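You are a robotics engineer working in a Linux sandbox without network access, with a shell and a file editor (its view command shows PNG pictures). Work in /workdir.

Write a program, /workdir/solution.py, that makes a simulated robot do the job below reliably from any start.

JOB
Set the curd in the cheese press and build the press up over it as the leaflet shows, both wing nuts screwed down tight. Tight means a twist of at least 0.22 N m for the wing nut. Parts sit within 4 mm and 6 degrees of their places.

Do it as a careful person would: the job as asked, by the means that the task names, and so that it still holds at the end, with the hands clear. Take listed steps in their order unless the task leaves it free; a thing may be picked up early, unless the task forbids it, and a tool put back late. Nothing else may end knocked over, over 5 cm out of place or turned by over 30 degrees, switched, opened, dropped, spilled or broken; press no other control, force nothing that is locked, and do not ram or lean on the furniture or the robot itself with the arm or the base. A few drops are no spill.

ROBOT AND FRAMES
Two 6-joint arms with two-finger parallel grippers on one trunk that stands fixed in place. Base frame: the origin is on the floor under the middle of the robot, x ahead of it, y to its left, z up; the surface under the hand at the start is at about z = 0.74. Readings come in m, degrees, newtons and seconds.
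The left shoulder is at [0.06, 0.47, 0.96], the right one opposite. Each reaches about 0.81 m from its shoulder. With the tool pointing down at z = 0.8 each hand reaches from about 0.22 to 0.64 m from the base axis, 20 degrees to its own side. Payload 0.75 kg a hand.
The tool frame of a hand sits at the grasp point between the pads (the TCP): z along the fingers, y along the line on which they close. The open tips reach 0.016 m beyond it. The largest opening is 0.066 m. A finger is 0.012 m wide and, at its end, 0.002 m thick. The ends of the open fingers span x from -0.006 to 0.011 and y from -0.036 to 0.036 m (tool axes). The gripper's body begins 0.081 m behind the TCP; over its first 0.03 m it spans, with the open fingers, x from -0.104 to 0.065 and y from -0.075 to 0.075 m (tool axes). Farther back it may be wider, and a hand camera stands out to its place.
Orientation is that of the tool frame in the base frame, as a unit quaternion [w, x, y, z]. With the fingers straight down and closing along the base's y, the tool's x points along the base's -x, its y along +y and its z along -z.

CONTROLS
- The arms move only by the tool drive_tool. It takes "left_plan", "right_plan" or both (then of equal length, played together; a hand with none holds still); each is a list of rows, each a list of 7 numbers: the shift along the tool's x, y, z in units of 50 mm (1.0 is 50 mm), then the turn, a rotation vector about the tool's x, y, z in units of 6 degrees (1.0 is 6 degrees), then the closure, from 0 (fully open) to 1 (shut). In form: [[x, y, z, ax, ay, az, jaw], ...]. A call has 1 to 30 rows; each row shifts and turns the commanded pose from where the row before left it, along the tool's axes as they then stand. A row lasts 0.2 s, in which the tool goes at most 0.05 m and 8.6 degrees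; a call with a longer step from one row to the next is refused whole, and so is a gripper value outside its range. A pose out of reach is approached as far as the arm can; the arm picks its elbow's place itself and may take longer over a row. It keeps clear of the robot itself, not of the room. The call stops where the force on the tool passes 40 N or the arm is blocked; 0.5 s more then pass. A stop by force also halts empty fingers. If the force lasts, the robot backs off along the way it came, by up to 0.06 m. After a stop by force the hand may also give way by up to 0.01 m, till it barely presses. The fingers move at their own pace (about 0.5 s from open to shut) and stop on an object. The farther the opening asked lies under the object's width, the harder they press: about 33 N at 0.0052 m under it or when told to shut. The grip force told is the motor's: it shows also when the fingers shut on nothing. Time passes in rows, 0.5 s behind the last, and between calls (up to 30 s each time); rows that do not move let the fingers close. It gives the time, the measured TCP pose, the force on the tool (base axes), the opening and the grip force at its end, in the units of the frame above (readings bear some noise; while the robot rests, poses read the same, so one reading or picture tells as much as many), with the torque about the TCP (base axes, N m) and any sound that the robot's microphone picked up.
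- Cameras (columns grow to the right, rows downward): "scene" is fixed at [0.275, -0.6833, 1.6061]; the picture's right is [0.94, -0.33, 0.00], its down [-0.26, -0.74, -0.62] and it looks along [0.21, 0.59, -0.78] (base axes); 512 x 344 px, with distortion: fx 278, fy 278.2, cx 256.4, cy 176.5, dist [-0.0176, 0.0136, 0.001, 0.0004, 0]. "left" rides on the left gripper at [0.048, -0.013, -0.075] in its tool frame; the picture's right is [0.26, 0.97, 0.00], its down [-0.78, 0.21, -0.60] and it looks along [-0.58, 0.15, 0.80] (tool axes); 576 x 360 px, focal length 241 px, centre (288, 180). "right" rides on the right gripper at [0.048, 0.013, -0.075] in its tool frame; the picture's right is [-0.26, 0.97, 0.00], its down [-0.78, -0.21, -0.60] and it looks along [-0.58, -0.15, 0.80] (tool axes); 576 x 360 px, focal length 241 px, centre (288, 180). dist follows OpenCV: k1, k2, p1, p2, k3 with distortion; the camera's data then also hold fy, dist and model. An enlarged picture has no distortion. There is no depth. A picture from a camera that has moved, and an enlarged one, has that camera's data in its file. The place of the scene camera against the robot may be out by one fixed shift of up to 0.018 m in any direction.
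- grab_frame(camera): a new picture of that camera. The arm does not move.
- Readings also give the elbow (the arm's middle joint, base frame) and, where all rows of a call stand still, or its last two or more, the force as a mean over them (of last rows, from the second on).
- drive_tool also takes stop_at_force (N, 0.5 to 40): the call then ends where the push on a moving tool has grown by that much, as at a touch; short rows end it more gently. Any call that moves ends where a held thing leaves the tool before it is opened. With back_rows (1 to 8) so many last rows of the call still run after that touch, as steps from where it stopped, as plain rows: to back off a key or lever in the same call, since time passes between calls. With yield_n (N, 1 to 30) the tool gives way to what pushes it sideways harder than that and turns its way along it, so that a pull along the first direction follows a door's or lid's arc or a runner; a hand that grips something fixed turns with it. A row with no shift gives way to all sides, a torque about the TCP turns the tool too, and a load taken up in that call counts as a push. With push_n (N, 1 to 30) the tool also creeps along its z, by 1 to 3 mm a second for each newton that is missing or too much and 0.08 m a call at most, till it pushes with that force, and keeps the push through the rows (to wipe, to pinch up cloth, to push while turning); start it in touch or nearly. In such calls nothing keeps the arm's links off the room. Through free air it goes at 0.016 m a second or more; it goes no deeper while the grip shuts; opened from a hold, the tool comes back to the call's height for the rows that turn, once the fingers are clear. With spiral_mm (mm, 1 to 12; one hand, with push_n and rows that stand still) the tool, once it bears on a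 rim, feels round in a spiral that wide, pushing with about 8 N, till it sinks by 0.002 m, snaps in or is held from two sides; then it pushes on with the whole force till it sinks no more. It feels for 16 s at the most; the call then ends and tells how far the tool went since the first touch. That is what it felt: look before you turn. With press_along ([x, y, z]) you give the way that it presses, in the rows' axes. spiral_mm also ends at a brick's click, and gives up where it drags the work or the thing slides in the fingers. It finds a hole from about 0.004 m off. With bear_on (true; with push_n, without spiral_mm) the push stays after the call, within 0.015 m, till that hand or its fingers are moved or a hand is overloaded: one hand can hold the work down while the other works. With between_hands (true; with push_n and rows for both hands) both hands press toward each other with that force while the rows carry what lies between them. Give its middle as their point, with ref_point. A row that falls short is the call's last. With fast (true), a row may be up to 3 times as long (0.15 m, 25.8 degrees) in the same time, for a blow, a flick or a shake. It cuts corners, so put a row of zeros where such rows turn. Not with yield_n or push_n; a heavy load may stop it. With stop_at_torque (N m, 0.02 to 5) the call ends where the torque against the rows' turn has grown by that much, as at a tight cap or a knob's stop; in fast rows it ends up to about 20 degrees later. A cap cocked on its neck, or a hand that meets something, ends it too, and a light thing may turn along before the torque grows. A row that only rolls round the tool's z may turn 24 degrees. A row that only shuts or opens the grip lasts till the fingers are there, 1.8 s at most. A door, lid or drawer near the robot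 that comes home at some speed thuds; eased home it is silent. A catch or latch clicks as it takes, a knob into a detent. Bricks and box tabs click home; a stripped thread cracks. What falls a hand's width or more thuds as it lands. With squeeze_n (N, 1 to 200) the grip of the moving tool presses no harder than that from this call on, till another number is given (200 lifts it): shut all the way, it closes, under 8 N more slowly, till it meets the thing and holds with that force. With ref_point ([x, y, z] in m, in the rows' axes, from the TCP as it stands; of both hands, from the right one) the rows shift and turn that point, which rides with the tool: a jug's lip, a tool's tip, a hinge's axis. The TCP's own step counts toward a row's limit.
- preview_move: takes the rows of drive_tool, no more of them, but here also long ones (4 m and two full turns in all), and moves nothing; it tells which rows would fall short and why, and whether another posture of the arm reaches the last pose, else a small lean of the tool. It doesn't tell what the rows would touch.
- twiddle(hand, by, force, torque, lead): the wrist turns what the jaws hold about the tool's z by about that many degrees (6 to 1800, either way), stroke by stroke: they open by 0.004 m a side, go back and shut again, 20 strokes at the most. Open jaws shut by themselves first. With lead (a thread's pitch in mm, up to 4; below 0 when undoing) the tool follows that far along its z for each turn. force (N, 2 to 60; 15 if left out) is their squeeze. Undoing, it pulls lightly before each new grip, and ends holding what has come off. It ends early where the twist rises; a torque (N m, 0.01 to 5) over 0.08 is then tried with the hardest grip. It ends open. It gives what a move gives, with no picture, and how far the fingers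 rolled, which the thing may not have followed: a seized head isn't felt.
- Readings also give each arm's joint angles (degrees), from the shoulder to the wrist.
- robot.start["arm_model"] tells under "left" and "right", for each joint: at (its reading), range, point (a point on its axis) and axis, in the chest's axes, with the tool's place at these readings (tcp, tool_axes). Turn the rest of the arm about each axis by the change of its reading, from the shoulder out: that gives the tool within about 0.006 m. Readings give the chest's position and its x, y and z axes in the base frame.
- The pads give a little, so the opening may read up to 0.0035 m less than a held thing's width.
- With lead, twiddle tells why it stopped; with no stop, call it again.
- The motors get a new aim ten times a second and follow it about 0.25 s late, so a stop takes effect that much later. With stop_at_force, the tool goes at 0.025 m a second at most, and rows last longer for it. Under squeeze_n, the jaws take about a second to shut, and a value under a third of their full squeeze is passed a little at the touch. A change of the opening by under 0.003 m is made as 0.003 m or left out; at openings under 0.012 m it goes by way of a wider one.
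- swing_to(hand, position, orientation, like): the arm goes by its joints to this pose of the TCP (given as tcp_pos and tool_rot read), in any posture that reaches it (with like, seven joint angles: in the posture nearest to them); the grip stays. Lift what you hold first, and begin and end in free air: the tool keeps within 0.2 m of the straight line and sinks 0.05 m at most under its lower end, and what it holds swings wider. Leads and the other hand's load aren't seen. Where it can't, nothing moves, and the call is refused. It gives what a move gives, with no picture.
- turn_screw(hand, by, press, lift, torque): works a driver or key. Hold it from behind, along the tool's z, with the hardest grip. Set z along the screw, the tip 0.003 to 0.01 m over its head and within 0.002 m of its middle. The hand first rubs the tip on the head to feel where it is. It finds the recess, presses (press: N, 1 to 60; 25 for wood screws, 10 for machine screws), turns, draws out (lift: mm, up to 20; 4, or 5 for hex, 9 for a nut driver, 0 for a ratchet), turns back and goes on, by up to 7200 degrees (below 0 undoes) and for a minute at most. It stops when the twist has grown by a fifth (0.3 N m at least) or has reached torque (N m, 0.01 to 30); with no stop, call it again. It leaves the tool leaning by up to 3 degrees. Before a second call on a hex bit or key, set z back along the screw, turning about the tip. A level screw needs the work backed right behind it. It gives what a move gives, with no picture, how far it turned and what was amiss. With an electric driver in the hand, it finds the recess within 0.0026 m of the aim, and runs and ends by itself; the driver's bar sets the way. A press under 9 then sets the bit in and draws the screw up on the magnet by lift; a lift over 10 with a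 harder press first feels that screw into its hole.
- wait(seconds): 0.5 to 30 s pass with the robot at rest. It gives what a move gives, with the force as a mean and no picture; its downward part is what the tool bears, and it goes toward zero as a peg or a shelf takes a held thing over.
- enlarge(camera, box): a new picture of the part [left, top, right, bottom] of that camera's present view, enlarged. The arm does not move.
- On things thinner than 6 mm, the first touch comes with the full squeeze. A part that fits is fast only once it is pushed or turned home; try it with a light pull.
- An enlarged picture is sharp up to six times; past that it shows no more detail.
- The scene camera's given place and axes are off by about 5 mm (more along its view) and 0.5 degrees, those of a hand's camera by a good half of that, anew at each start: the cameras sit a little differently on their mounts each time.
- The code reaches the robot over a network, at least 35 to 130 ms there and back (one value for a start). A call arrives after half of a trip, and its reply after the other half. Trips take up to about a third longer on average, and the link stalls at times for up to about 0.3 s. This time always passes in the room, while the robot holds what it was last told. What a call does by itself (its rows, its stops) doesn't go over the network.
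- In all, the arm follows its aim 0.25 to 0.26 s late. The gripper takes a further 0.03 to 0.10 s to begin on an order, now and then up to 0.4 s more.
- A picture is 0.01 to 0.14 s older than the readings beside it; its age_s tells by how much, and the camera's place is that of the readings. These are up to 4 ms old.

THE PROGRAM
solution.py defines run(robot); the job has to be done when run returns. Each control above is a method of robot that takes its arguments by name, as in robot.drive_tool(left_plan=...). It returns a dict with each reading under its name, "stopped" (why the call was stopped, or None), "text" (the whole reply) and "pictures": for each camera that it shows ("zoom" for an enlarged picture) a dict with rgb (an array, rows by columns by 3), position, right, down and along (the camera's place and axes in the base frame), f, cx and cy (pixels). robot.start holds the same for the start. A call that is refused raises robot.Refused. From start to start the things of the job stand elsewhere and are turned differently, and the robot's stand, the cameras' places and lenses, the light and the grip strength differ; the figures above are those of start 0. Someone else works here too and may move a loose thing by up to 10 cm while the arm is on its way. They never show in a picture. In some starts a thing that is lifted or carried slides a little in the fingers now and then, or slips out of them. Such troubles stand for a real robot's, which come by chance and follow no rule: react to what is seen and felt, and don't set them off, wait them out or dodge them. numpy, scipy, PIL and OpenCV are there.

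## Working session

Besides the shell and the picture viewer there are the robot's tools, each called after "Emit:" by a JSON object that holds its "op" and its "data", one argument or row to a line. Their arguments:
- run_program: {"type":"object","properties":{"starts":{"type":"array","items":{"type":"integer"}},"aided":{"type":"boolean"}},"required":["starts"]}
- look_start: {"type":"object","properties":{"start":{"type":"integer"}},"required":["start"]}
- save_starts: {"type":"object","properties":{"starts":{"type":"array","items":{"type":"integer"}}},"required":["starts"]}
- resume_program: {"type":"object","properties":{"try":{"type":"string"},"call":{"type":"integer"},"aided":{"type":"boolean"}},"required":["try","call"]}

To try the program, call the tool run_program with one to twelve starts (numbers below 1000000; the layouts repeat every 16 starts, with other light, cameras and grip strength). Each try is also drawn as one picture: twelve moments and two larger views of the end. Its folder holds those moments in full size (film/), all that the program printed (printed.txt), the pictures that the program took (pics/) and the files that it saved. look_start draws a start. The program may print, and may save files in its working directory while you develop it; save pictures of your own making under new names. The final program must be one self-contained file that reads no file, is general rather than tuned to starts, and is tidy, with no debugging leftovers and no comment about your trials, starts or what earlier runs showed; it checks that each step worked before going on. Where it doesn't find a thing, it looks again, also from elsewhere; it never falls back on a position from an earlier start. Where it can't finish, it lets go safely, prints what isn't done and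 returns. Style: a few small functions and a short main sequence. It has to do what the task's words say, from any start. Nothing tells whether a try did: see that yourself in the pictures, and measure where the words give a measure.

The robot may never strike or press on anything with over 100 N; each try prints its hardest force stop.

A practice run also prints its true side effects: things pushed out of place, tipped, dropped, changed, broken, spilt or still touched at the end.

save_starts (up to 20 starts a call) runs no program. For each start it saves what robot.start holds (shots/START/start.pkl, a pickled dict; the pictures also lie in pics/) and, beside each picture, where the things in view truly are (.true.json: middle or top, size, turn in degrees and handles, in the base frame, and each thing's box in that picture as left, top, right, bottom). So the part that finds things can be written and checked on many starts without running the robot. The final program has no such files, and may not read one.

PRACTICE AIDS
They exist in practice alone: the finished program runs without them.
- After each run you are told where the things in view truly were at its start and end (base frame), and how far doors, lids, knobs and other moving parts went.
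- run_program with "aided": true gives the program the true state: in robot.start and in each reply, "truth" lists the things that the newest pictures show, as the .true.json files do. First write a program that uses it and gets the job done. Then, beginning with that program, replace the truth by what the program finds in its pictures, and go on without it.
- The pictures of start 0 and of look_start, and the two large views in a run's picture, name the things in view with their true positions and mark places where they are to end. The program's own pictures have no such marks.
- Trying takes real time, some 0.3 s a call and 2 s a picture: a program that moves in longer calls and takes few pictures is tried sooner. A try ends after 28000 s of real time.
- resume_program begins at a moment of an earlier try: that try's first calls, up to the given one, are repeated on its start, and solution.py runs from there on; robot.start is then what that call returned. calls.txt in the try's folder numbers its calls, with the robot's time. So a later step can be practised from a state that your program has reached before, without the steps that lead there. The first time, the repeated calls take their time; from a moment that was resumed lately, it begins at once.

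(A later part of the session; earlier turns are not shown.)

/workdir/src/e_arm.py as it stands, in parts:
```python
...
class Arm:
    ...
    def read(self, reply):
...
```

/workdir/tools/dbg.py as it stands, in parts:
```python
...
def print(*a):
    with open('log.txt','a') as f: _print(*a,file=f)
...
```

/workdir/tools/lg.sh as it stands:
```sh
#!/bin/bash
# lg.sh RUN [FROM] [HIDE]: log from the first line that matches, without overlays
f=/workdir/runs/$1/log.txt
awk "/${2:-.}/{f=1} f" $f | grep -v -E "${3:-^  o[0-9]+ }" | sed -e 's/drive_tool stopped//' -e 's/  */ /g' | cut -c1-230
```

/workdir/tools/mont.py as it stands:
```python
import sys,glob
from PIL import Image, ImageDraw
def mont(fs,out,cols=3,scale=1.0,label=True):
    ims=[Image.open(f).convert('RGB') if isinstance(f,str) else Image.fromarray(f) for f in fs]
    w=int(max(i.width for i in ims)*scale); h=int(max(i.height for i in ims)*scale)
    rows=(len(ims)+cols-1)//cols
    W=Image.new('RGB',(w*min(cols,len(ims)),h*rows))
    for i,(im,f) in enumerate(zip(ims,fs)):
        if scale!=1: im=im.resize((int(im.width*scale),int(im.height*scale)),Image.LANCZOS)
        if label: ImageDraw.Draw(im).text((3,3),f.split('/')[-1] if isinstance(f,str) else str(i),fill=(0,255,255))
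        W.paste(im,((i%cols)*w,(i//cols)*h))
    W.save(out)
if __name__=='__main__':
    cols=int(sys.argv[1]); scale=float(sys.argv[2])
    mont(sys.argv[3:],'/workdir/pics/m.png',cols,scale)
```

```bash
cd /workdir && bash tools/lg.sh 042_start46 "^PULL" | head -90
```

```text
PULL [456. 35. 0.] tilt 0 yaw 162 1 [0. 0.24 0. ] left expect (array([0.42, 0.22, 0.74]), 123.51045783509575) call 254
 STOPPED call 260 stopped in row 11 (left hand): the held thing left the tool; the commanded pose of 30 [0.3731, 0.129, 0.8075] [28.7, 33.2, 0.0, 114.6, 87.0, 48.2, -139.8]
 close base [449. 76. 118.] -> ['base 1.93 [447. 52. -1.] tilt 0 yaw 155'] call 267
 examined base True [447. 52. 0.] tilt 0 yaw 155 moved [ -2. -24. 0.] call 267
 TRUTH [0.452, 0.053] -25.0 dish[-2, 1, 26]/0 hoop[-2, 2, 30]/0 t 713
PULL [447. 52. 0.] tilt 0 yaw 155 1 [0. 0.21 0. ] left expect (array([0.41, 0.22, 0.74]), 123.14082515565495) call 268
 STOPPED call 275 stopped in row 10 (left hand): the held thing left the tool; the commanded pose of 30 [0.3694, 0.1499, 0.8064] [26.2, 31.9, 0.0, 118.4, 88.0, 48.8, -142.6]
 close base [441. 89. 118.] -> ['base 1.88 [441. 66. 1.] tilt 0 yaw 151'] call 282
 examined base True [441. 66. 0.] tilt 0 yaw 151 moved [ 0. -23. 0.] call 282
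 TRUTH [0.446, 0.067] -29.0 dish[-2, 1, 26]/0 hoop[-2, 2, 30]/0 t 737
PULL [441. 66. 0.] tilt 0 yaw 151 1 [0. 0.18 0. ] left expect (array([0.41, 0.21, 0.74]), 123.58971658355827) call 283
 STOPPED call 289 stopped in row 11 (left hand): the held thing left the tool; the commanded pose of 30 [0.3657, 0.1799, 0.805] [22.4, 30.0, 0.0, 122.9, 88.4, 49.4, -146.6]
 close base [433. 111. 118.] -> ['base 1.95 [434. 87. 1.] tilt 0 yaw 145'] call 296
 examined base True [434. 87. 0.] tilt 0 yaw 145 moved [ 2. -25. 0.] call 296
 TRUTH [0.438, 0.088] -35.0 dish[-1, 1, 26]/0 hoop[-2, 1, 30]/0 t 765
PULL [434. 87. 0.] tilt 0 yaw 145 1 [0.03 0.18 0. ] left expect (array([0.43, 0.23, 0.74]), 116.53782655345248) call 297
 STOPPED call 304 stopped in row 11 (left hand): the held thing left the tool; the commanded pose of 30 [0.3735, 0.2058, 0.8052] [18.1, 29.3, 0.0, 124.5, 86.8, 50.4, -147.2]
 close base [433. 130. 118.] -> ['base 1.83 [429. 103. 1.] tilt 0 yaw 140'] call 311
 examined base True [429. 103. 0.] tilt 0 yaw 140 moved [ -4. -27. -0.] call 311
 TRUTH [0.435, 0.105] -40.0 dish[-1, 0, 26]/0 hoop[-2, 1, 30]/0 t 794
PLAN follower [548. 509. 1.] tilt 0 yaw 0 left lean 0 [ 4. 0. 32.] final call 312
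 mouth [-1.2 5.03 1.87] q [-44. 48. 56. 0. 77. 40.]
 sink 101.8 [ 0.12 -0.98 0.15 0.23 0.02] F [ 0.9 -1.6 2.7] m 0.70 o66 call 332
 sink 97.1 [ 0.53 -2.35 -0.75 0.06 0. ] F [ 1. -0.4 2.3] m 0.71 o67 call 334
 sink 90.4 [ 0.95 -1.25 0.22 0.17 0.08] F [1.8 0.4 2.6] m 0.60 o68 call 336
 sink 85.3 [ 0.83 -2.06 -0.04 -0. 0.07] F [ 0.9 -1.2 2.3] m 0.63 o69 call 338
 sink 80.5 [ 0.91 -1.83 -0. -0.02 0.06] F [ 0.6 -0.8 2.2] m 0.61 o70 call 340
 sighted follower foot 80.2 [ 2. -0.6 79.2] tilt 1.3 o74
 TRUTH [0.435, 0.105] -40.0 dish[-1, 0, 26]/0 hoop[-2, 1, 30]/0 follower[-1, 0, 78]/0 t 849
PULL [429. 103. 0.] tilt 0 yaw 140 -1 [-0.06 0.07 0. ] right expect (array([0.37, 0.17, 0.74]), 143.62902186655015) call 351
 close base [372. 165. 118.] -> ['base 1.78 [383. 165. -0.] tilt 0 yaw 132'] call 369
 examined base True [383. 165. 0.] tilt 0 yaw 132 moved [11. -0. 0.] call 369
 TRUTH [0.388, 0.166] -48.0 dish[-2, 1, 26]/0 hoop[-2, 1, 30]/0 follower[-1, 1, 78]/0 t 893
PULL [383. 165. 0.] tilt 0 yaw 132 -1 [-0.04 -0.02 0. ] right expect (array([0.35, 0.16, 0.74]), 123.28306752625558) call 370
 close base [370. 144. 118.] -> ['base 1.99 [371. 149. 1.] tilt 0 yaw 124'] call 388
 examined base True [371. 149. 0.] tilt 0 yaw 124 moved [1. 6. 0.] call 388
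 TRUTH [0.376, 0.152] -56.0 dish[-1, -1, 26]/0 hoop[-1, -1, 30]/0 follower[1, -1, 78]/0 t 932
PULL [371. 149. 0.] tilt 0 yaw 124 -1 [-0.02 0.02 0. ] right expect (array([0.35, 0.17, 0.74]), 123.40457787005782) call 389
 close base [370. 159. 118.] -> ['base 1.84 [372. 151. 0.] tilt 0 yaw 125'] call 405
 examined base True [372. 151. 0.] tilt 0 yaw 125 moved [ 2. -8. 0.] call 405
 TRUTH [0.377, 0.153] -55.0 dish[-1, -2, 26]/0 hoop[-1, -1, 30]/0 follower[1, -1, 78]/0 t 964
PULL [372. 151. 0.] tilt 0 yaw 125 1 [0.01 0.03 0. ] left expect (array([0.37, 0.17, 0.74]), 119.91181958904183) call 406
 close base [374. 171. 118.] -> ['base 1.86 [373. 163. 0.] tilt 0 yaw 121'] call 421
 examined base True [373. 163. 0.] tilt 0 yaw 121 moved [-1. -7. 0.] call 421
 TRUTH [0.379, 0.165] -59.0 dish[-2, -1, 26]/0 hoop[-1, 0, 30]/0 follower[0, 0, 78]/0 t 992
PLAN block [263. 513. -0.] tilt 0 yaw -0 left lean 0 [ 4. 0. 42.] final call 422
 mouth [ 0.49 -1.14 1.33] q [-44. 32. 79. 0. 69. -16.]
 sink 104.7 [-0.82 1.01 1.13 2.37 0.14] F [ 0.6 -1.6 2.3] m 0.75 o89 call 442
 sink 97.2 [-0.56 0.59 -0.08 0.01 -0.01] F [ 8. -6.7 -2.8] m 0.69 o90 call 444
 sighted block foot 93.0 [ 0.6 -0.4 92.8] tilt 0.3 o94
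 TRUTH [0.379, 0.165] -59.0 hoop[-1, 0, 30]/0 follower[0, 0, 78]/0 block[0, 0, 92]/0 t 1028
PLAN bar [ 356. -242. -0.] tilt 0 yaw 90 right lean 0 [ 4. 0. 20.] via [ 0.34 -0.08 0.74] call 453
 close bar [340. -80. 9.] -> ['bar 1.55 [340. -80. 1.] tilt 1 yaw 0'] call 474
 examined bar True [340. -80. 1.] tilt 1 yaw 0 moved [0. 0. 1.] call 474
PLAN bar [340. -80. 1.] tilt 1 yaw 0 left lean 20 [-25. 0. 21.] final call 474
 mouth [0.08 0.23 0.6 ] q [-39. 7. 96. -10. 54. 24.]
 sink 227.2 [ 0.28 0.18 -0.03 -0.02 -0.06] F [ 1.8 -1.8 2.1] m 0.63 o106 call 497
 sink 221.4 [ 0.82 0.31 0.03 -0.33 0.09] F [ 0.4 -0.6 3.1] m 0.57 o107 call 499
 sink 215.9 [ 0.23 -0.56 -0.17 -0.28 -0.31] F [ 0.1 -1.2 2.3] m 0.63 o108 call 501
 sink 211.3 [ 0.54 -0.19 -0.26 -0.28 -0.09] F [ 0.2 -0.8 3. ] m 0.60 o109 call 503
 sink 206.1 [ 0.71 -0.36 -0.28 -0.35 -0.08] F [ 0.2 -1.6 3.2] m 0.61 o110 call 505
 sink 201.3 [ 0.05 -0.13 -0.31 -0.42 -0.12] F [ 0.9 -1.2 2.9] m 0.59 o111 call 507
 sink 187.8 [ 0.04 -0.2 -0.25 -0.02 -0.46] F [-1.4 0.5 2.3] m 0.54 o112 call 509
 sighted bar foot 137.6 [ 2. 0.7 137.4] tilt 0.4 o116
 TRUTH [0.379, 0.165] -59.0 follower[-1, -2, 78]/0 block[0, -1, 92]/0 bar[-1, -1, 137]/0 t 1119
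PLAN spring [257. 102. -3.] tilt 0 yaw -0 left lean 10 [ 5. 0. 36.] final call 520
 mouth [0.72 0.23 0.25] q [-40. 16. 79. 0. 94. 4.]
 sink 227.6 [ 0.8 0.28 0.17 -0.61 -0.03] F [ 0.1 -1.7 3.4] m 0.59 o123 call 540
 sink 221.9 [ 0.22 -0.45 -0.49 -0.73 0.37] F [-0.1 -1.2 2.7] m 0.62 o124 call 542
 sink 216.4 [-0.04 -0.91 -0.21 -0.12 0.37] F [-0.1 -1. 3.2] m 0.65 o125 call 544
 sink 210.1 [-0.13 -0.92 -0.36 -0.31 0.36] F [ 0.4 -0.8 3.5] m 0.65 o126 call 546
 sink 204.5 [-0.1 -0.86 -0.07 -0. 0.35] F [ 0.1 -1. 3.9] m 0.64 o127 call 548
 sink 203.0 [ 0.61 -1.18 -0.07 -0.18 0.33] F [ 2.8 -3.7 13.9] m 0.63 o128 call 550
 sink 196.9 [ 0.34 -0.04 -0.13 0.08 0.54] F [ 0.3 -1.4 2.5] m 0.62 o129 call 553
 sink 184.0 [ 0.96 -0.51 -0.46 -0.55 0.66] F [ 1.9 -0.1 3.4] m 0.63 o130 call 555
 sink 171.4 [ 0.39 -0.96 -0.3 0.06 0.61] F [-0.1 -0.1 2.9] m 0.66 o131 call 557
 sink 158.3 [ 0.08 -0.59 0.61 0.87 0.43] F [-0.5 -1. 4.2] m 0.66 o132 call 559
 sighted spring foot 154.3 [ 96.1 -0.3 154.2] tilt 0.6 o136
 TRUTH [0.379, 0.165] -59.0 block[0, -1, 92]/0 bar[-1, -1, 136]/1 spring[-96, -1, 154]/1 t 1186
PLAN spring [258. -15. -3.] tilt 0 yaw -0 left lean 10 [ 2. 0. 38.] final call 568
 mouth [-1.11 1.83 0.63] q [-47. 40. 45. 0. 85. -3.]
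 sink 231.4 [-0.02 -0.95 -0.21 -0.07 0.03] F [ 9.5 -10.6 6. ] m 0.59 o143 call 589
 sink 231.4 [ 0.2 -1.2 -0.81 -0.36 -0.04] F [ 7.4 -11.2 5.6] m 0.60 o144 call 591
 sink 230.9 [ 0.26 -0.43 -0.56 -0.34 -0.13] F [ 6.6 -7.6 9.7] m 0.58 o145 call 594
 sink 231.1 [ 1.32 0.49 0.06 -0.62 -0.01] F [ 6.3 -8. 9.7] m 0.63 o146 call 597
 sink 231.1 [ 1.35 -0.44 -0.47 -0.71 0.18] F [ 7.4 -6.6 10.1] m 0.63 o147 call 600
 sink 231.1 [-0.67 -1.01 -0.52 -0.83 0.17] F [ 7.4 -8.3 6. ] m 0.65 o148 call 603
 sink 230.9 [ 1.17 1.26 -0.13 -0.49 -0.31] F [ 7.1 -7.2 9.7] m 0.62 o149 call 606
 sink 230.1 [ 2.05 0.56 -0.2 -0.46 0.58] F [ 8.6 -10. 6.5] m 0.63 o150 call 609
 sink 230.2 [-0.22 2.8 -0.53 -0.69 1.06] F [ 8.8 -10.7 5.5] m 0.63 o151 call 612
```

View /workdir/runs/042_start46/film.png

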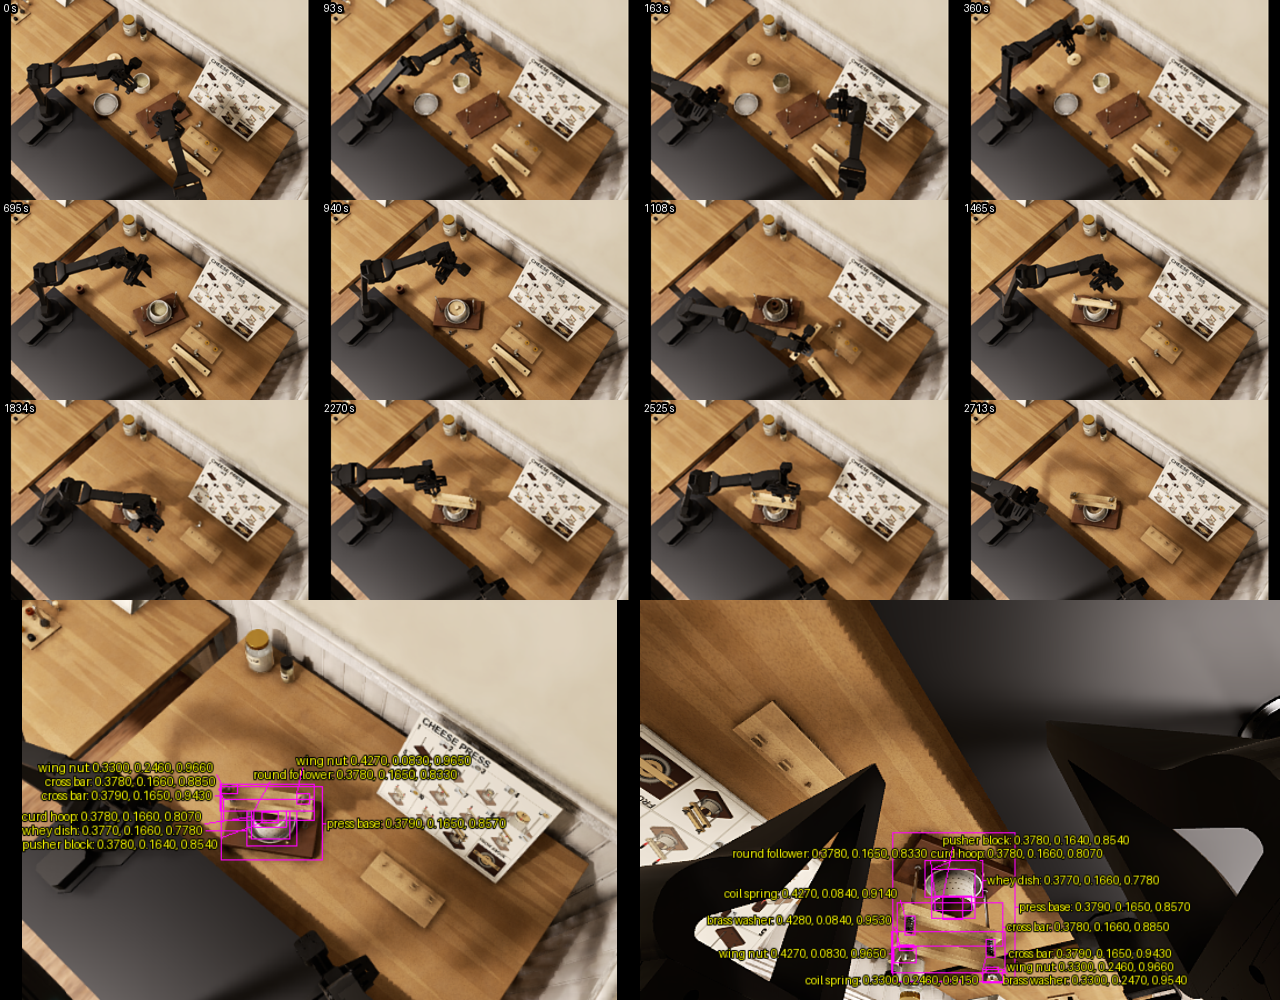

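```bash
cd /workdir; grep -B8 -A3 "the base is not where it was" runs/042_start38/log.txt | cut -c1-220; grep -B8 -A3 "the base is not where it was" runs/042_start46/log.txt | cut -c1-220
```

```text
  o211 washer match 0.79 step [-0.24 -0.21  0.14  0.59  0.47 -0.  ] call 705
  sighted washer foot 213.3 [-95.9   0.3 213.1] tilt 0.8 o211
  TRUTH [0.423, -0.016] -87.0 bar[1, 0, 195]/0 washer[-94, 1, 213]/0 washer[95, -1, 213]/0 t 1406
PLAN nut [ 541. -254.    8.] tilt 88 yaw -10 right lean 80 [-11.   0.  21.] final call 706
  o212 nut match 0.74 step [-0.58 -0.49  0.03  0.02 -0.09  1.13] call 709
  o213 nut match 0.67 step [ 0.01 -0.11  0.13 -0.01  0.04 -0.89] call 711
  o214 nut match 0.72 step [-1.24 -0.27  0.   -0.24  2.2  -0.07] call 719
  o216 base match 0.18 step [-2.94 -0.89 -2.28 -0.   -0.    0.  ] call 723
TROUBLE the base is not where it was call 723 in ['run', 'persist', 'fit_part', 'find_mouth']
  o217 nut match 0.65 step [ 0.01 -0.12  0.23  0.04 -0.16  0.19] call 726
  o219 nut match 0.43 step [ 1.65 -1.31 -0.96  5.68 -1.75 -3.33] call 736
  o0 picked nut ['0.60(351,-302,7)', '0.53(351,-302,8)', '0.51(351,-301,7)', '0.41(352,-303,8)', '0.37(352,-301,8)']
--
  close base [423. -15. 118.] -> ['base 1.84 [423. -14.   1.] tilt 0 yaw 93'] call 740
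  examined base True [423. -14.   0.] tilt 0 yaw 93 moved [-0.  1.  0.] call 740
SURVEY errors leaflet 1, board 2, nut 3, nut 194 call 740 t 1475
PLAN nut [ 351. -302.    8.] tilt 91 yaw 92 right lean 70 [-12.   0.  24.] final call 740
  o222 nut match 0.56 step [ 0.01 -0.53  0.1   0.   -0.11 -0.08] call 743
  o223 nut match 0.62 step [-0.22 -0.26  0.05  0.02  0.03  0.68] call 745
  o224 nut match 0.69 step [-1.27 -0.64 -0.42 -0.69  2.17 -0.15] call 751
  o226 base match 0.16 step [ 2.79 -2.45 -0.19  0.    0.   -0.  ] call 755
TROUBLE the base is not where it was call 755 in ['run', 'persist', 'fit_part', 'find_mouth']
  o227 nut match 0.61 step [ 0.15 -0.04  0.13  0.04 -1.03  0.07] call 759
  o229 nut match 0.59 step [  0.13   3.6   -0.33 -14.12   0.09  -0.91] call 767
  o0 picked nut ['0.59(350,-296,8)', '0.59(350,-297,8)', '0.54(351,-296,7)', '0.32(351,-294,8)', '0.21(348,-297,14)']
  o267 washer match 0.75 step [ 0.19 -0.01  0.54 -0.26 -0.02  0.  ] call 966
  sighted washer foot 213.6 [-95.8  -0.2 213.5] tilt 0.3 o267
  TRUTH [0.379, 0.165] -59.0 bar[0, 0, 195]/0 washer[-96, -1, 213]/0 washer[95, 0, 213]/0 t 1784
PLAN nut [ 396. -238.    9.] tilt 88 yaw 43 right lean 80 [-11.   0.  21.] final call 967
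  o268 nut match 0.66 step [-1.47  0.01 -0.12  0.01  0.02 -0.07] call 971
  o269 nut match 0.56 step [ 0.19 -0.   -0.13  0.02 -0.    0.01] call 976
  o270 nut match 0.70 step [-0.33 -0.65 -0.54 -1.28  1.08 -0.08] call 983
  o272 base match 0.17 step [ 2.41 -0.85  0.97  0.    0.   -0.  ] call 987
TROUBLE the base is not where it was call 987 in ['run', 'persist', 'fit_part', 'find_mouth']
  o273 nut match 0.71 step [-0.66  0.02  0.62 -0.04  0.79  0.11] call 990
  o275 nut match 0.42 step [  0.75   1.88   0.62 -11.76  -3.41   1.7 ] call 999
  o0 picked nut ['0.65(291,2,9)', '0.16(346,-22,20)', '0.16(314,-8,9)', '0.15(310,-6,10)', '0.13(257,15,15)']
```

```bash
cd /workdir && bash tools/lg.sh 042_start46 "call 612" | head -70
```

```text
 sink 230.2 [-0.22 2.8 -0.53 -0.69 1.06] F [ 8.8 -10.7 5.5] m 0.63 o151 call 612
 sink 230.1 [ 0.6 -1.26 -0.72 -0.78 0.92] F [ 4.5 -4.5 12.6] m 0.63 o152 call 615
 sink 230.2 [ 1.72 1.93 -0.09 -0.53 -0.01] F [ 9.6 -9.7 5.4] m 0.62 o153 call 618
 sink 230.3 [ 0.49 0.74 -0.65 -0.36 -0.55] F [ 8.6 -9.5 7.4] m 0.64 o154 call 621
 sink 230.5 [-1.61 -0.77 -0.29 -0.71 1.47] F [ 9.2 -9.4 7.5] m 0.64 o155 call 624
 sink 230.2 [ 1.71 -2.15 -0.22 -0.47 0.84] F [ 8.6 -10.5 6.6] m 0.64 o156 call 627
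 sink 230.6 [-1.33 -2.33 -0.68 -0.65 -2.45] F [ 9.3 -9.6 6. ] m 0.65 o157 call 630
 sink 230.1 [ 3.78 1.05 -0.66 -0.38 -0.08] F [ 7.4 -7.5 8.8] m 0.65 o158 call 633
 sink 230.3 [-1.08 0.64 -0.29 -0.58 1.97] F [ 4.7 -5.1 12. ] m 0.62 o159 call 636
 sink 230.2 [-0.8 -3.06 -0.29 -0.42 -0.95] F [ 2. -4.6 12.9] m 0.62 o160 call 639
 sink 230.5 [-3.18 -5.67 -0.71 -0.65 0.79] F [ 9. -9.8 6. ] m 0.59 o161 call 642
 sink 230.7 [ 4.88 -4.46 -1.13 -0.76 0.37] F [ 8.8 -11.7 5.4] m 0.58 o162 call 645
 sink 230.5 [-0.81 -0.1 -0.64 -0.37 1.03] F [ 9.9 -9.3 5.4] m 0.60 o163 call 648
 sink 230.3 [-1.4 -1.87 -0.5 -0.43 -0.91] F [-0.2 -1. 8.7] m 0.60 o164 call 651
 sink 230.5 [ 2.32 -1.15 -0.26 -0.53 -1.14] F [ 6.8 -7. 9.6] m 0.60 o165 call 654
 sink 230.7 [-0.35 0.37 -0.57 -1.02 -1.66] F [ 4.5 -4.4 4.1] m 0.61 o166 call 657
 sink 230.6 [ 2.46 -0.34 -0.62 -0.73 0.71] F [ 9.2 -9.8 5.8] m 0.61 o167 call 660
 sink 230.6 [-4.31 -0.24 -0.7 -0.41 0.53] F [ 8.2 -10.5 5.9] m 0.60 o168 call 663
 sink 230.6 [ 0.69 0.64 -0.42 -0.64 -0.16] F [ 7.7 -7.2 9.2] m 0.61 o169 call 666
 sink 230.3 [ 2.61 -0.39 -0.34 -0.35 1.23] F [ 4.8 -4.8 12.4] m 0.63 o170 call 669
 sink 230.8 [-2.05 -1.42 -0.62 -0.51 -1.57] F [ 9. -11.2 6.1] m 0.64 o171 call 672
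 sink 230.4 [-0.43 0.64 -0.79 -0.62 -1.43] F [ 8.1 -6.9 9.3] m 0.63 o172 call 675
 sink 230.6 [ 2.27 0.85 -0.31 -0.54 0.22] F [ 8.5 -9.7 5.6] m 0.63 o173 call 678
TROUBLE the spring did not go in call 678 in ['persist', 'fit_part', 'put_on', 'seat']
 close spring [300. 0. 20.] -> ['spring 1.59 [298. 2. -3.] tilt 0 yaw -0'] call 693
 examined spring True [298. 2. -3.] tilt 0 yaw -0 moved [-2. 2. -3.] call 693
 close base [374. 163. 118.] -> ['base 1.94 [373. 164. 1.] tilt 0 yaw 121'] call 699
 examined base True [373. 164. 0.] tilt 0 yaw 121 moved [-0. 1. 0.] call 699
SURVEY errors leaflet ?, board ?, bar 0, washer 2, washer 1, spring 45, nut 2, nut 2 call 699 t 1388
PLAN spring [298. 2. -3.] tilt 0 yaw -0 left lean 10 [ 2. 0. 38.] final call 699
 mouth [-1.34 0.94 0.26] q [-47. 40. 44. 1. 85. -3.]
 sink 230.9 [ 0.43 -1.35 -0.64 -0.6 -0.12] F [ 11.2 -10.8 4.1] m 0.64 o185 call 721
 sink 230.8 [ 0.3 -1.2 -0.68 -0.49 -0.12] F [-6. 5.1 3.4] m 0.63 o186 call 723
 sink 231.2 [ 0.6 -1.21 -1.21 -1.26 0.03] F [ 1. -0.6 9.8] m 0.62 o187 call 726
 sink 230.9 [-0.33 1.04 0.28 0.17 0.21] F [ 9.8 -9.8 6.9] m 0.62 o188 call 729
 sink 230.8 [-0.02 -0.14 -0.69 -0.46 0.23] F [ 7.7 -9.1 6.7] m 0.62 o189 call 732
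 sink 230.5 [ 0.5 0.26 -0.19 -0.33 0.16] F [ 1.8 -2.6 9.9] m 0.61 o190 call 735
 sink 231.2 [ 0.88 0.42 -1.34 -2.25 -0.23] F [ 9.1 -9.9 6.7] m 0.61 o191 call 738
 sink 231.3 [-0.15 -0.85 -0.35 -0.93 -1.68] F [ 7.6 -9.7 7.5] m 0.62 o192 call 743
 sink 231.0 [ 0.17 2.58 -0.41 -0.45 -0.49] F [ 8.5 -9. 7.1] m 0.62 o193 call 746
 sink 230.6 [ 0.62 -0.87 -0.34 -0.9 0.62] F [ 5.4 -4.7 12.9] m 0.59 o194 call 749
 sink 231.1 [-2.79 1. -0.75 -0.74 0.06] F [ 8.6 -9.4 7.5] m 0.62 o195 call 752
 sink 230.9 [-2.51 5.06 -0.76 -0.09 0.17] F [ 5.8 -6.4 10.4] m 0.63 o196 call 755
 sink 230.8 [ 1.54 2.34 -0.37 -0.43 -0.24] F [ 8. -7. 9.2] m 0.63 o197 call 758
 sink 223.1 [ 3.22 -2.14 0.4 0.36 0.36] F [11.1 -9.8 2.4] m 0.62 o198 call 761
 sink 216.2 [ 3.4 -1.89 -0.35 -0.25 0.54] F [ 10.4 -13.1 2.3] m 0.63 o199 call 763
 sink 211.3 [ 3.3 -1.86 -0.18 -0.02 0.42] F [ 1.2 -0.6 3.6] m 0.62 o200 call 765
 sink 207.8 [ 3.27 -2.06 -0.19 -0.06 0.42] F [ 6.7 -6.1 1.8] m 0.63 o201 call 767
 sink 203.9 [ 3.85 -2.32 -0.43 -0.28 0.51] F [ 7.9 -6.3 7.3] m 0.63 o202 call 769
 sink 203.8 [ 4.21 -2.59 -0.51 -0.51 0.5 ] F [ 1.3 -1.2 8.2] m 0.59 o203 call 771
 sink 198.4 [ 3.44 -1.49 -0.32 -0.18 -0.49] F [ 0.1 -0.8 3. ] m 0.64 o204 call 774
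 sink 185.9 [ 3.63 -1.57 -0.3 0.12 -0.16] F [ 2.6 -1. 3.8] m 0.60 o205 call 776
 sink 171.2 [ 3.48 -1.73 -0.1 0.04 -0.13] F [ 3.3 -1.4 3.4] m 0.61 o206 call 778
 sink 159.1 [ 3.46 -1.8 -0.22 0.06 0.09] F [ 2.1 -0.8 3.1] m 0.63 o207 call 780
 sighted spring foot 155.6 [-96.1 0.4 155.3] tilt 2.0 o211
 TRUTH [0.379, 0.165] -59.0 bar[-1, -1, 137]/0 spring[-95, -1, 155]/0 spring[94, -1, 155]/0 t 1515
PLAN bar [ 263. -270. -1.] tilt 1 yaw 77 right lean 20 [ 7. 0. 19.] via [0.3 0. 0.74] call 789
 close bar [300. 0. 9.] -> ['bar 1.56 [302. -1. 2.] tilt 1 yaw 120'] call 812
 examined bar True [302. -1. 2.] tilt 1 yaw 120 moved [ 2. -1. 2.] call 812
PLAN bar [302. -1. 2.] tilt 1 yaw 120 left lean 0 [ 4. 0. 20.] final call 812
 mouth [0.16 0.1 0.29] q [-44. 27. 67. 0. 87. 14.]
 sink 227.3 [-0.26 -0.98 -0.08 -0.05 -0.15] F [ 2. -0.5 2.5] m 0.64 o223 call 835
 sink 220.9 [-0.4 -0.75 -0.05 -0.01 -0.16] F [ 1.7 -0.7 2.6] m 0.63 o224 call 837
 sink 214.6 [-0.03 -1.07 -0.12 -0.04 -0.18] F [ 0.3 -1.6 2. ] m 0.59 o225 call 839
 sink 207.7 [-0.24 -0.96 -0.15 -0.04 -0.2 ] F [ 0. -2. 3.1] m 0.60 o226 call 841
 sink 207.3 [-0.01 -1.02 -0.07 -0.12 -0.21] F [ 1. -2.5 14.6] m 0.58 o227 call 843
 sink 208.3 [-0.07 -0.98 -2.47 -1.48 -0.27] F [ 0.9 -1. 3.6] m 0.56 o228 call 846
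 sink 208.3 [-0.31 -0.71 -2.33 -1.27 -0.37] F [0.3 0.3 4.5] m 0.60 o229 call 849
 sink 208.3 [-0.23 -0.44 -1.93 -1.31 -0.38] F [1.8 0.3 3.1] m 0.60 o230 call 852
 sink 207.9 [-0.52 -0.44 2.23 1.19 -0.22] F [ 2. -1.3 4. ] m 0.62 o231 call 855
```

```bash
cd /workdir && ls runs/042_start38 | head -3; python3 tools/mont.py 3 0.6 runs/042_start38/o0215* runs/042_start38/o0216* runs/042_start38/o0225* runs/042_start38/o0226* runs/042_start46/o0271* runs/042_start46/o0272* && cp pics/m.png pics/m1.png && python3 tools/mont.py 3 0.6 runs/042_start46/o0140* runs/042_start46/o0141* runs/042_start46/o0142* runs/042_start46/o0143* runs/042_start46/o0182* runs/042_start46/o0183* runs/042_start46/o0185* runs/042_start46/o0198* runs/042_start46/o0201*; grep -E "o14[0-3] |o18[1-5] " runs/042_start46/log.txt
```

```text
calls.txt
ck0180_step0.pkl
ck0200_mouth0.pkl
  o141 base match 0.50 step [-1.11  1.83  0.63 -0.   -0.   -0.  ] call 584
  o142 spring match 0.58 step [ 1.02 -0.67  0.25 -1.43 -1.65 -0.03] call 586
  o143 spring match 0.59 step [-0.07 -0.01 -0.05  0.04  0.17 -0.  ] call 589
  sink 231.4 [-0.02 -0.95 -0.21 -0.07  0.03] F [  9.5 -10.6   6. ] m 0.59 o143 call 589
  o181 spring match 0.56 step [-0.12  0.51  0.34  0.31  0.32 -0.01] call 712
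  o183 base match 0.49 step [-1.34  0.94  0.26 -0.   -0.   -0.  ] call 716
  o184 spring match 0.64 step [ 0.19  0.25  0.05 -0.1   0.1  -0.03] call 718
  o185 spring match 0.64 step [ 0.13  0.03  0.02  0.   -0.18 -0.  ] call 721
  sink 230.9 [ 0.43 -1.35 -0.64 -0.6  -0.12] F [ 11.2 -10.8   4.1] m 0.64 o185 call 721
```

View /workdir/pics/m1.png

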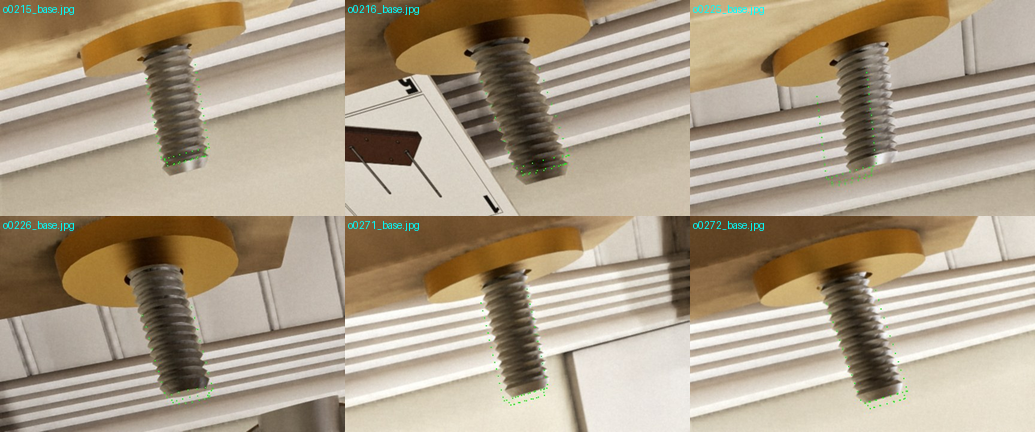

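View /workdir/pics/m.png

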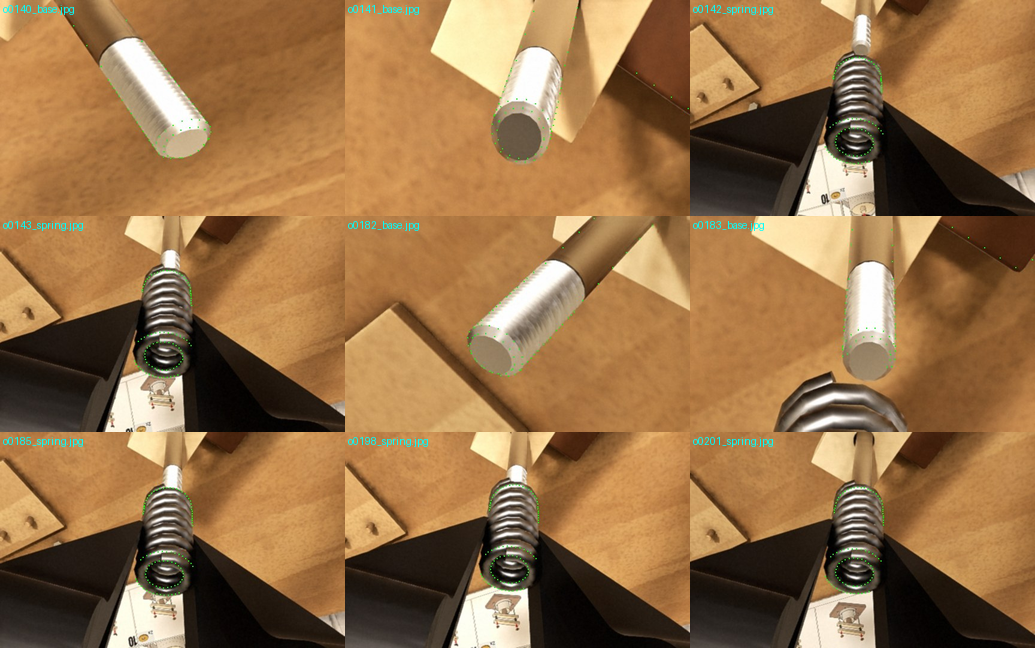

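```bash
cd /workdir && cat > tools/st1.py <<'EOF'
# statistics of insertions from logs: offset when inside, radial/tangential
import glob,re,sys,numpy as np
np.set_printoptions(precision=1,suppress=True,linewidth=200)
kind=sys.argv[1]
for f in sorted(sum([glob.glob('/workdir/runs/%s_start*/log.txt'%r) for r in sys.argv[2:]],[])):
    blocks=open(f).read().split('\nPLAN ')[1:]
    for b in blocks:
        if not b.startswith(kind): continue
        m=re.search(r'mouth \[(.*?)\] q \[(.*?)\]',b)
        if not m: continue
        q=np.array(m.group(2).split(),float); head=b.split('\n')[0]
        S=np.array([[float(z),*map(float,v.split())] for z,v in re.findall(r'sink (\S+) \[(.*?)\]',b)])
        if not len(S): continue
        a=np.radians(q[0]); R=np.array([[np.cos(a),np.sin(a)],[-np.sin(a),np.cos(a)]])
        lim={'spring':224,'bar':228,'washer':229,'nut':229}.get(kind,0)
        ins=S[S[:,0]<lim]; out=S[S[:,0]>=lim]
        steps=re.findall(r'o\d+ %s match (\S+) step \[(.*?)\]'%kind,b)
        print(f.split('/')[3][:11],re.search(r'tilt \d+',head).group(0),re.search(r'(left|right) lean \S+',head).group(0),'q',q[1:].astype(int),'n_out',len(out),'z_out %.1f'%(np.median(out[:,0]) if len(out) else 0),'n_in',len(ins),'off r,t',(R@ins[:,1:3].mean(0)) if len(ins) else None,'tilt r,t',(R@ins[:,3:5].mean(0)) if len(ins) else None,'mouth',R@np.array(m.group(1).split(),float)[:2])
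EOF
python3 tools/st1.py spring 035 038 042
```

```text
035_start32 tilt 2 right lean 40 q [  44   47  -17   50 -154] n_out 3 z_out 228.5 n_in 11 off r,t [ 1.4 -0.1] tilt r,t [ 0.  -0.5] mouth [-1.6 -0.8]
035_start32 tilt 3 right lean 0 q [ 41  41   0 100   5] n_out 19 z_out 228.7 n_in 9 off r,t [ 2.4 -1.7] tilt r,t [-0.1 -0.6] mouth [0.2 2.5]
035_start40 tilt 1 left lean 0 q [43 38  0 99  5] n_out 1 z_out 227.8 n_in 12 off r,t [1.5 0.4] tilt r,t [-0.1 -0.4] mouth [-0.3 -0.6]
035_start40 tilt 2 right lean 20 q [  42   43  -13   79 -139] n_out 1 z_out 227.3 n_in 7 off r,t [-0.8  0.8] tilt r,t [ 0.1 -0.2] mouth [ 0.6 -0.1]
035_start41 tilt 2 right lean 20 q [  44   38  -11   83 -142] n_out 1 z_out 225.3 n_in 7 off r,t [-1.   0.7] tilt r,t [ 0.3 -0.2] mouth [-0.4  0.1]
035_start41 tilt 0 right lean 10 q [ 29  62   1 101   5] n_out 3 z_out 230.9 n_in 7 off r,t [ 1.1 -0.2] tilt r,t [-0.1 -0.2] mouth [0.5 1.7]
035_start44 tilt 2 right lean 50 q [ 59  24  15  47 160] n_out 1 z_out 230.3 n_in 9 off r,t [0.2 0.6] tilt r,t [ 0.3 -0.5] mouth [-1.5 -0.2]
035_start44 tilt 1 left lean 0 q [ 9 86 -1 84  4] n_out 1 z_out 226.9 n_in 7 off r,t [1.5 0.7] tilt r,t [-0.1 -0.3] mouth [0.3 1. ]
035_start45 tilt 1 left lean 20 q [43 42 20 96 90] n_out 1 z_out 229.9 n_in 8 off r,t [ 0.7 -0.8] tilt r,t [-0.1 -0.2] mouth [0.1 0.7]
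035_start45 tilt 65 right lean 50 q [ 49  52  63 106  71] n_out 1 z_out 227.4 n_in 8 off r,t [ 1.4 -1. ] tilt r,t [ 1.1 -0.2] mouth [0.  0.3]
038_start33 tilt 2 right lean 30 q [ 40  49  15  65 150] n_out 1 z_out 226.0 n_in 8 off r,t [1.  0.2] tilt r,t [ 0.3 -0.8] mouth [-0.9 -0.7]
038_start33 tilt 2 right lean 20 q [ 43  40  15 111  50] n_out 1 z_out 226.3 n_in 7 off r,t [-0.6 -0.4] tilt r,t [0.  0.3] mouth [1.3 0.1]
038_start35 tilt 2 left lean 0 q [39 44  0 96  3] n_out 2 z_out 227.6 n_in 9 off r,t [1.7 0.5] tilt r,t [-0.2 -1.1] mouth [-0.4 -0.5]
038_start35 tilt 1 right lean 20 q [ 44  39  19  92 107] n_out 1 z_out 224.0 n_in 6 off r,t [-0.2 -0.8] tilt r,t [ 0. -0.] mouth [ 0.6 -0.1]
038_start36 tilt 1 left lean 40 q [ 42  49 -37 108 -66] n_out 1 z_out 226.2 n_in 6 off r,t [-0.7  0.1] tilt r,t [-0.   0.2] mouth [-0.4  0.7]
038_start36 tilt 1 right lean 10 q [  41   42  -11   94 -107] n_out 1 z_out 226.2 n_in 7 off r,t [0.6 1.6] tilt r,t [ 0.1 -0.1] mouth [-1.5 -0.9]
038_start39 tilt 0 left lean 10 q [39 46 -1 86  7] n_out 1 z_out 228.9 n_in 9 off r,t [1.4 0.2] tilt r,t [ 0.1 -0.5] mouth [-0.4 -0.7]
038_start39 tilt 2 right lean 20 q [ 50  27   9  88 149] n_out 6 z_out 226.2 n_in 7 off r,t [-2.1  0.3] tilt r,t [-0.2 -0. ] mouth [1.1 1. ]
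038_start50 tilt 1 right lean 50 q [ 45  50  24  34 149] n_out 3 z_out 229.6 n_in 11 off r,t [2.7 2.5] tilt r,t [-0.1 -0.2] mouth [-2.1 -0.3]
038_start50 tilt 1 right lean 20 q [ 44  40  14  84 133] n_out 1 z_out 226.2 n_in 10 off r,t [-0.1  0.1] tilt r,t [0.  0.1] mouth [-0.6  0.8]
038_start57 tilt 0 right lean 20 q [ 43  41  11  80 149] n_out 1 z_out 226.9 n_in 9 off r,t [0.1 0.3] tilt r,t [ 0.1 -0.2] mouth [-0.9 -0.3]
038_start57 tilt 0 right lean 10 q [ 30  61   1 101   6] n_out 1 z_out 226.4 n_in 8 off r,t [-0.1 -0.9] tilt r,t [0.1 0. ] mouth [-0.2  1.1]
042_start38 tilt 0 left lean 20 q [  44   40  -19   92 -104] n_out 2 z_out 229.2 n_in 8 off r,t [0.1 0.2] tilt r,t [-0.1  0. ] mouth [0.4 0.3]
042_start38 tilt 0 right lean 10 q [  42   42  -11   94 -105] n_out 1 z_out 225.2 n_in 6 off r,t [-0.2  1.7] tilt r,t [ 0.3 -0. ] mouth [-0.6  0.3]
042_start42 tilt 0 right lean 40 q [  52   31  -17   61 -154] n_out 3 z_out 224.0 n_in 17 off r,t [ 8.2 -4.2] tilt r,t [-0.2 -1.8] mouth [-0.8 -0.8]
042_start42 tilt 0 left lean 10 q [38 46  0 89  3] n_out 2 z_out 227.9 n_in 9 off r,t [1.2 0. ] tilt r,t [-0.  -0.7] mouth [-1.7 -2. ]
042_start42 tilt 0 right lean 0 q [34 53  0 90  0] n_out 1 z_out 227.7 n_in 8 off r,t [ 1.7 -0.6] tilt r,t [-0.1 -0.4] mouth [0.6 0.5]
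042_start43 tilt 0 right lean 10 q [ 41  43   0 108  -3] n_out 1 z_out 226.9 n_in 8 off r,t [ 0.9 -0.9] tilt r,t [ 0.  -0.3] mouth [-1.3 -0.5]
042_start43 tilt 0 right lean 30 q [43 44 30 98 85] n_out 1 z_out 226.3 n_in 7 off r,t [-0.4 -0. ] tilt r,t [-0.1  0. ] mouth [-0.8  0.1]
042_start46 tilt 0 left lean 10 q [16 79  0 94  4] n_out 1 z_out 227.6 n_in 9 off r,t [ 0.7 -0.4] tilt r,t [-0.1 -0.2] mouth [0.4 0.6]
042_start46 tilt 0 left lean 10 q [40 45  0 85 -3] n_out 31 z_out 230.5 n_in 0 off r,t None tilt r,t None mouth [-2.1  0.4]
042_start46 tilt 0 left lean 10 q [40 44  1 85 -3] n_out 13 z_out 230.9 n_in 10 off r,t [3.8 1.3] tilt r,t [-0.1 -0.2] mouth [-1.6 -0.3]
042_start49 tilt 0 left lean 30 q [  43   44  -28   84 -108] n_out 2 z_out 226.3 n_in 7 off r,t [0.7 0.8] tilt r,t [ 0.3 -0.1] mouth [ 0.2 -1.4]
042_start49 tilt 0 right lean 20 q [ 42  42  14 109  50] n_out 1 z_out 224.7 n_in 6 off r,t [-0.9 -0.7] tilt r,t [-0.1 -0.2] mouth [1. 1.]
```

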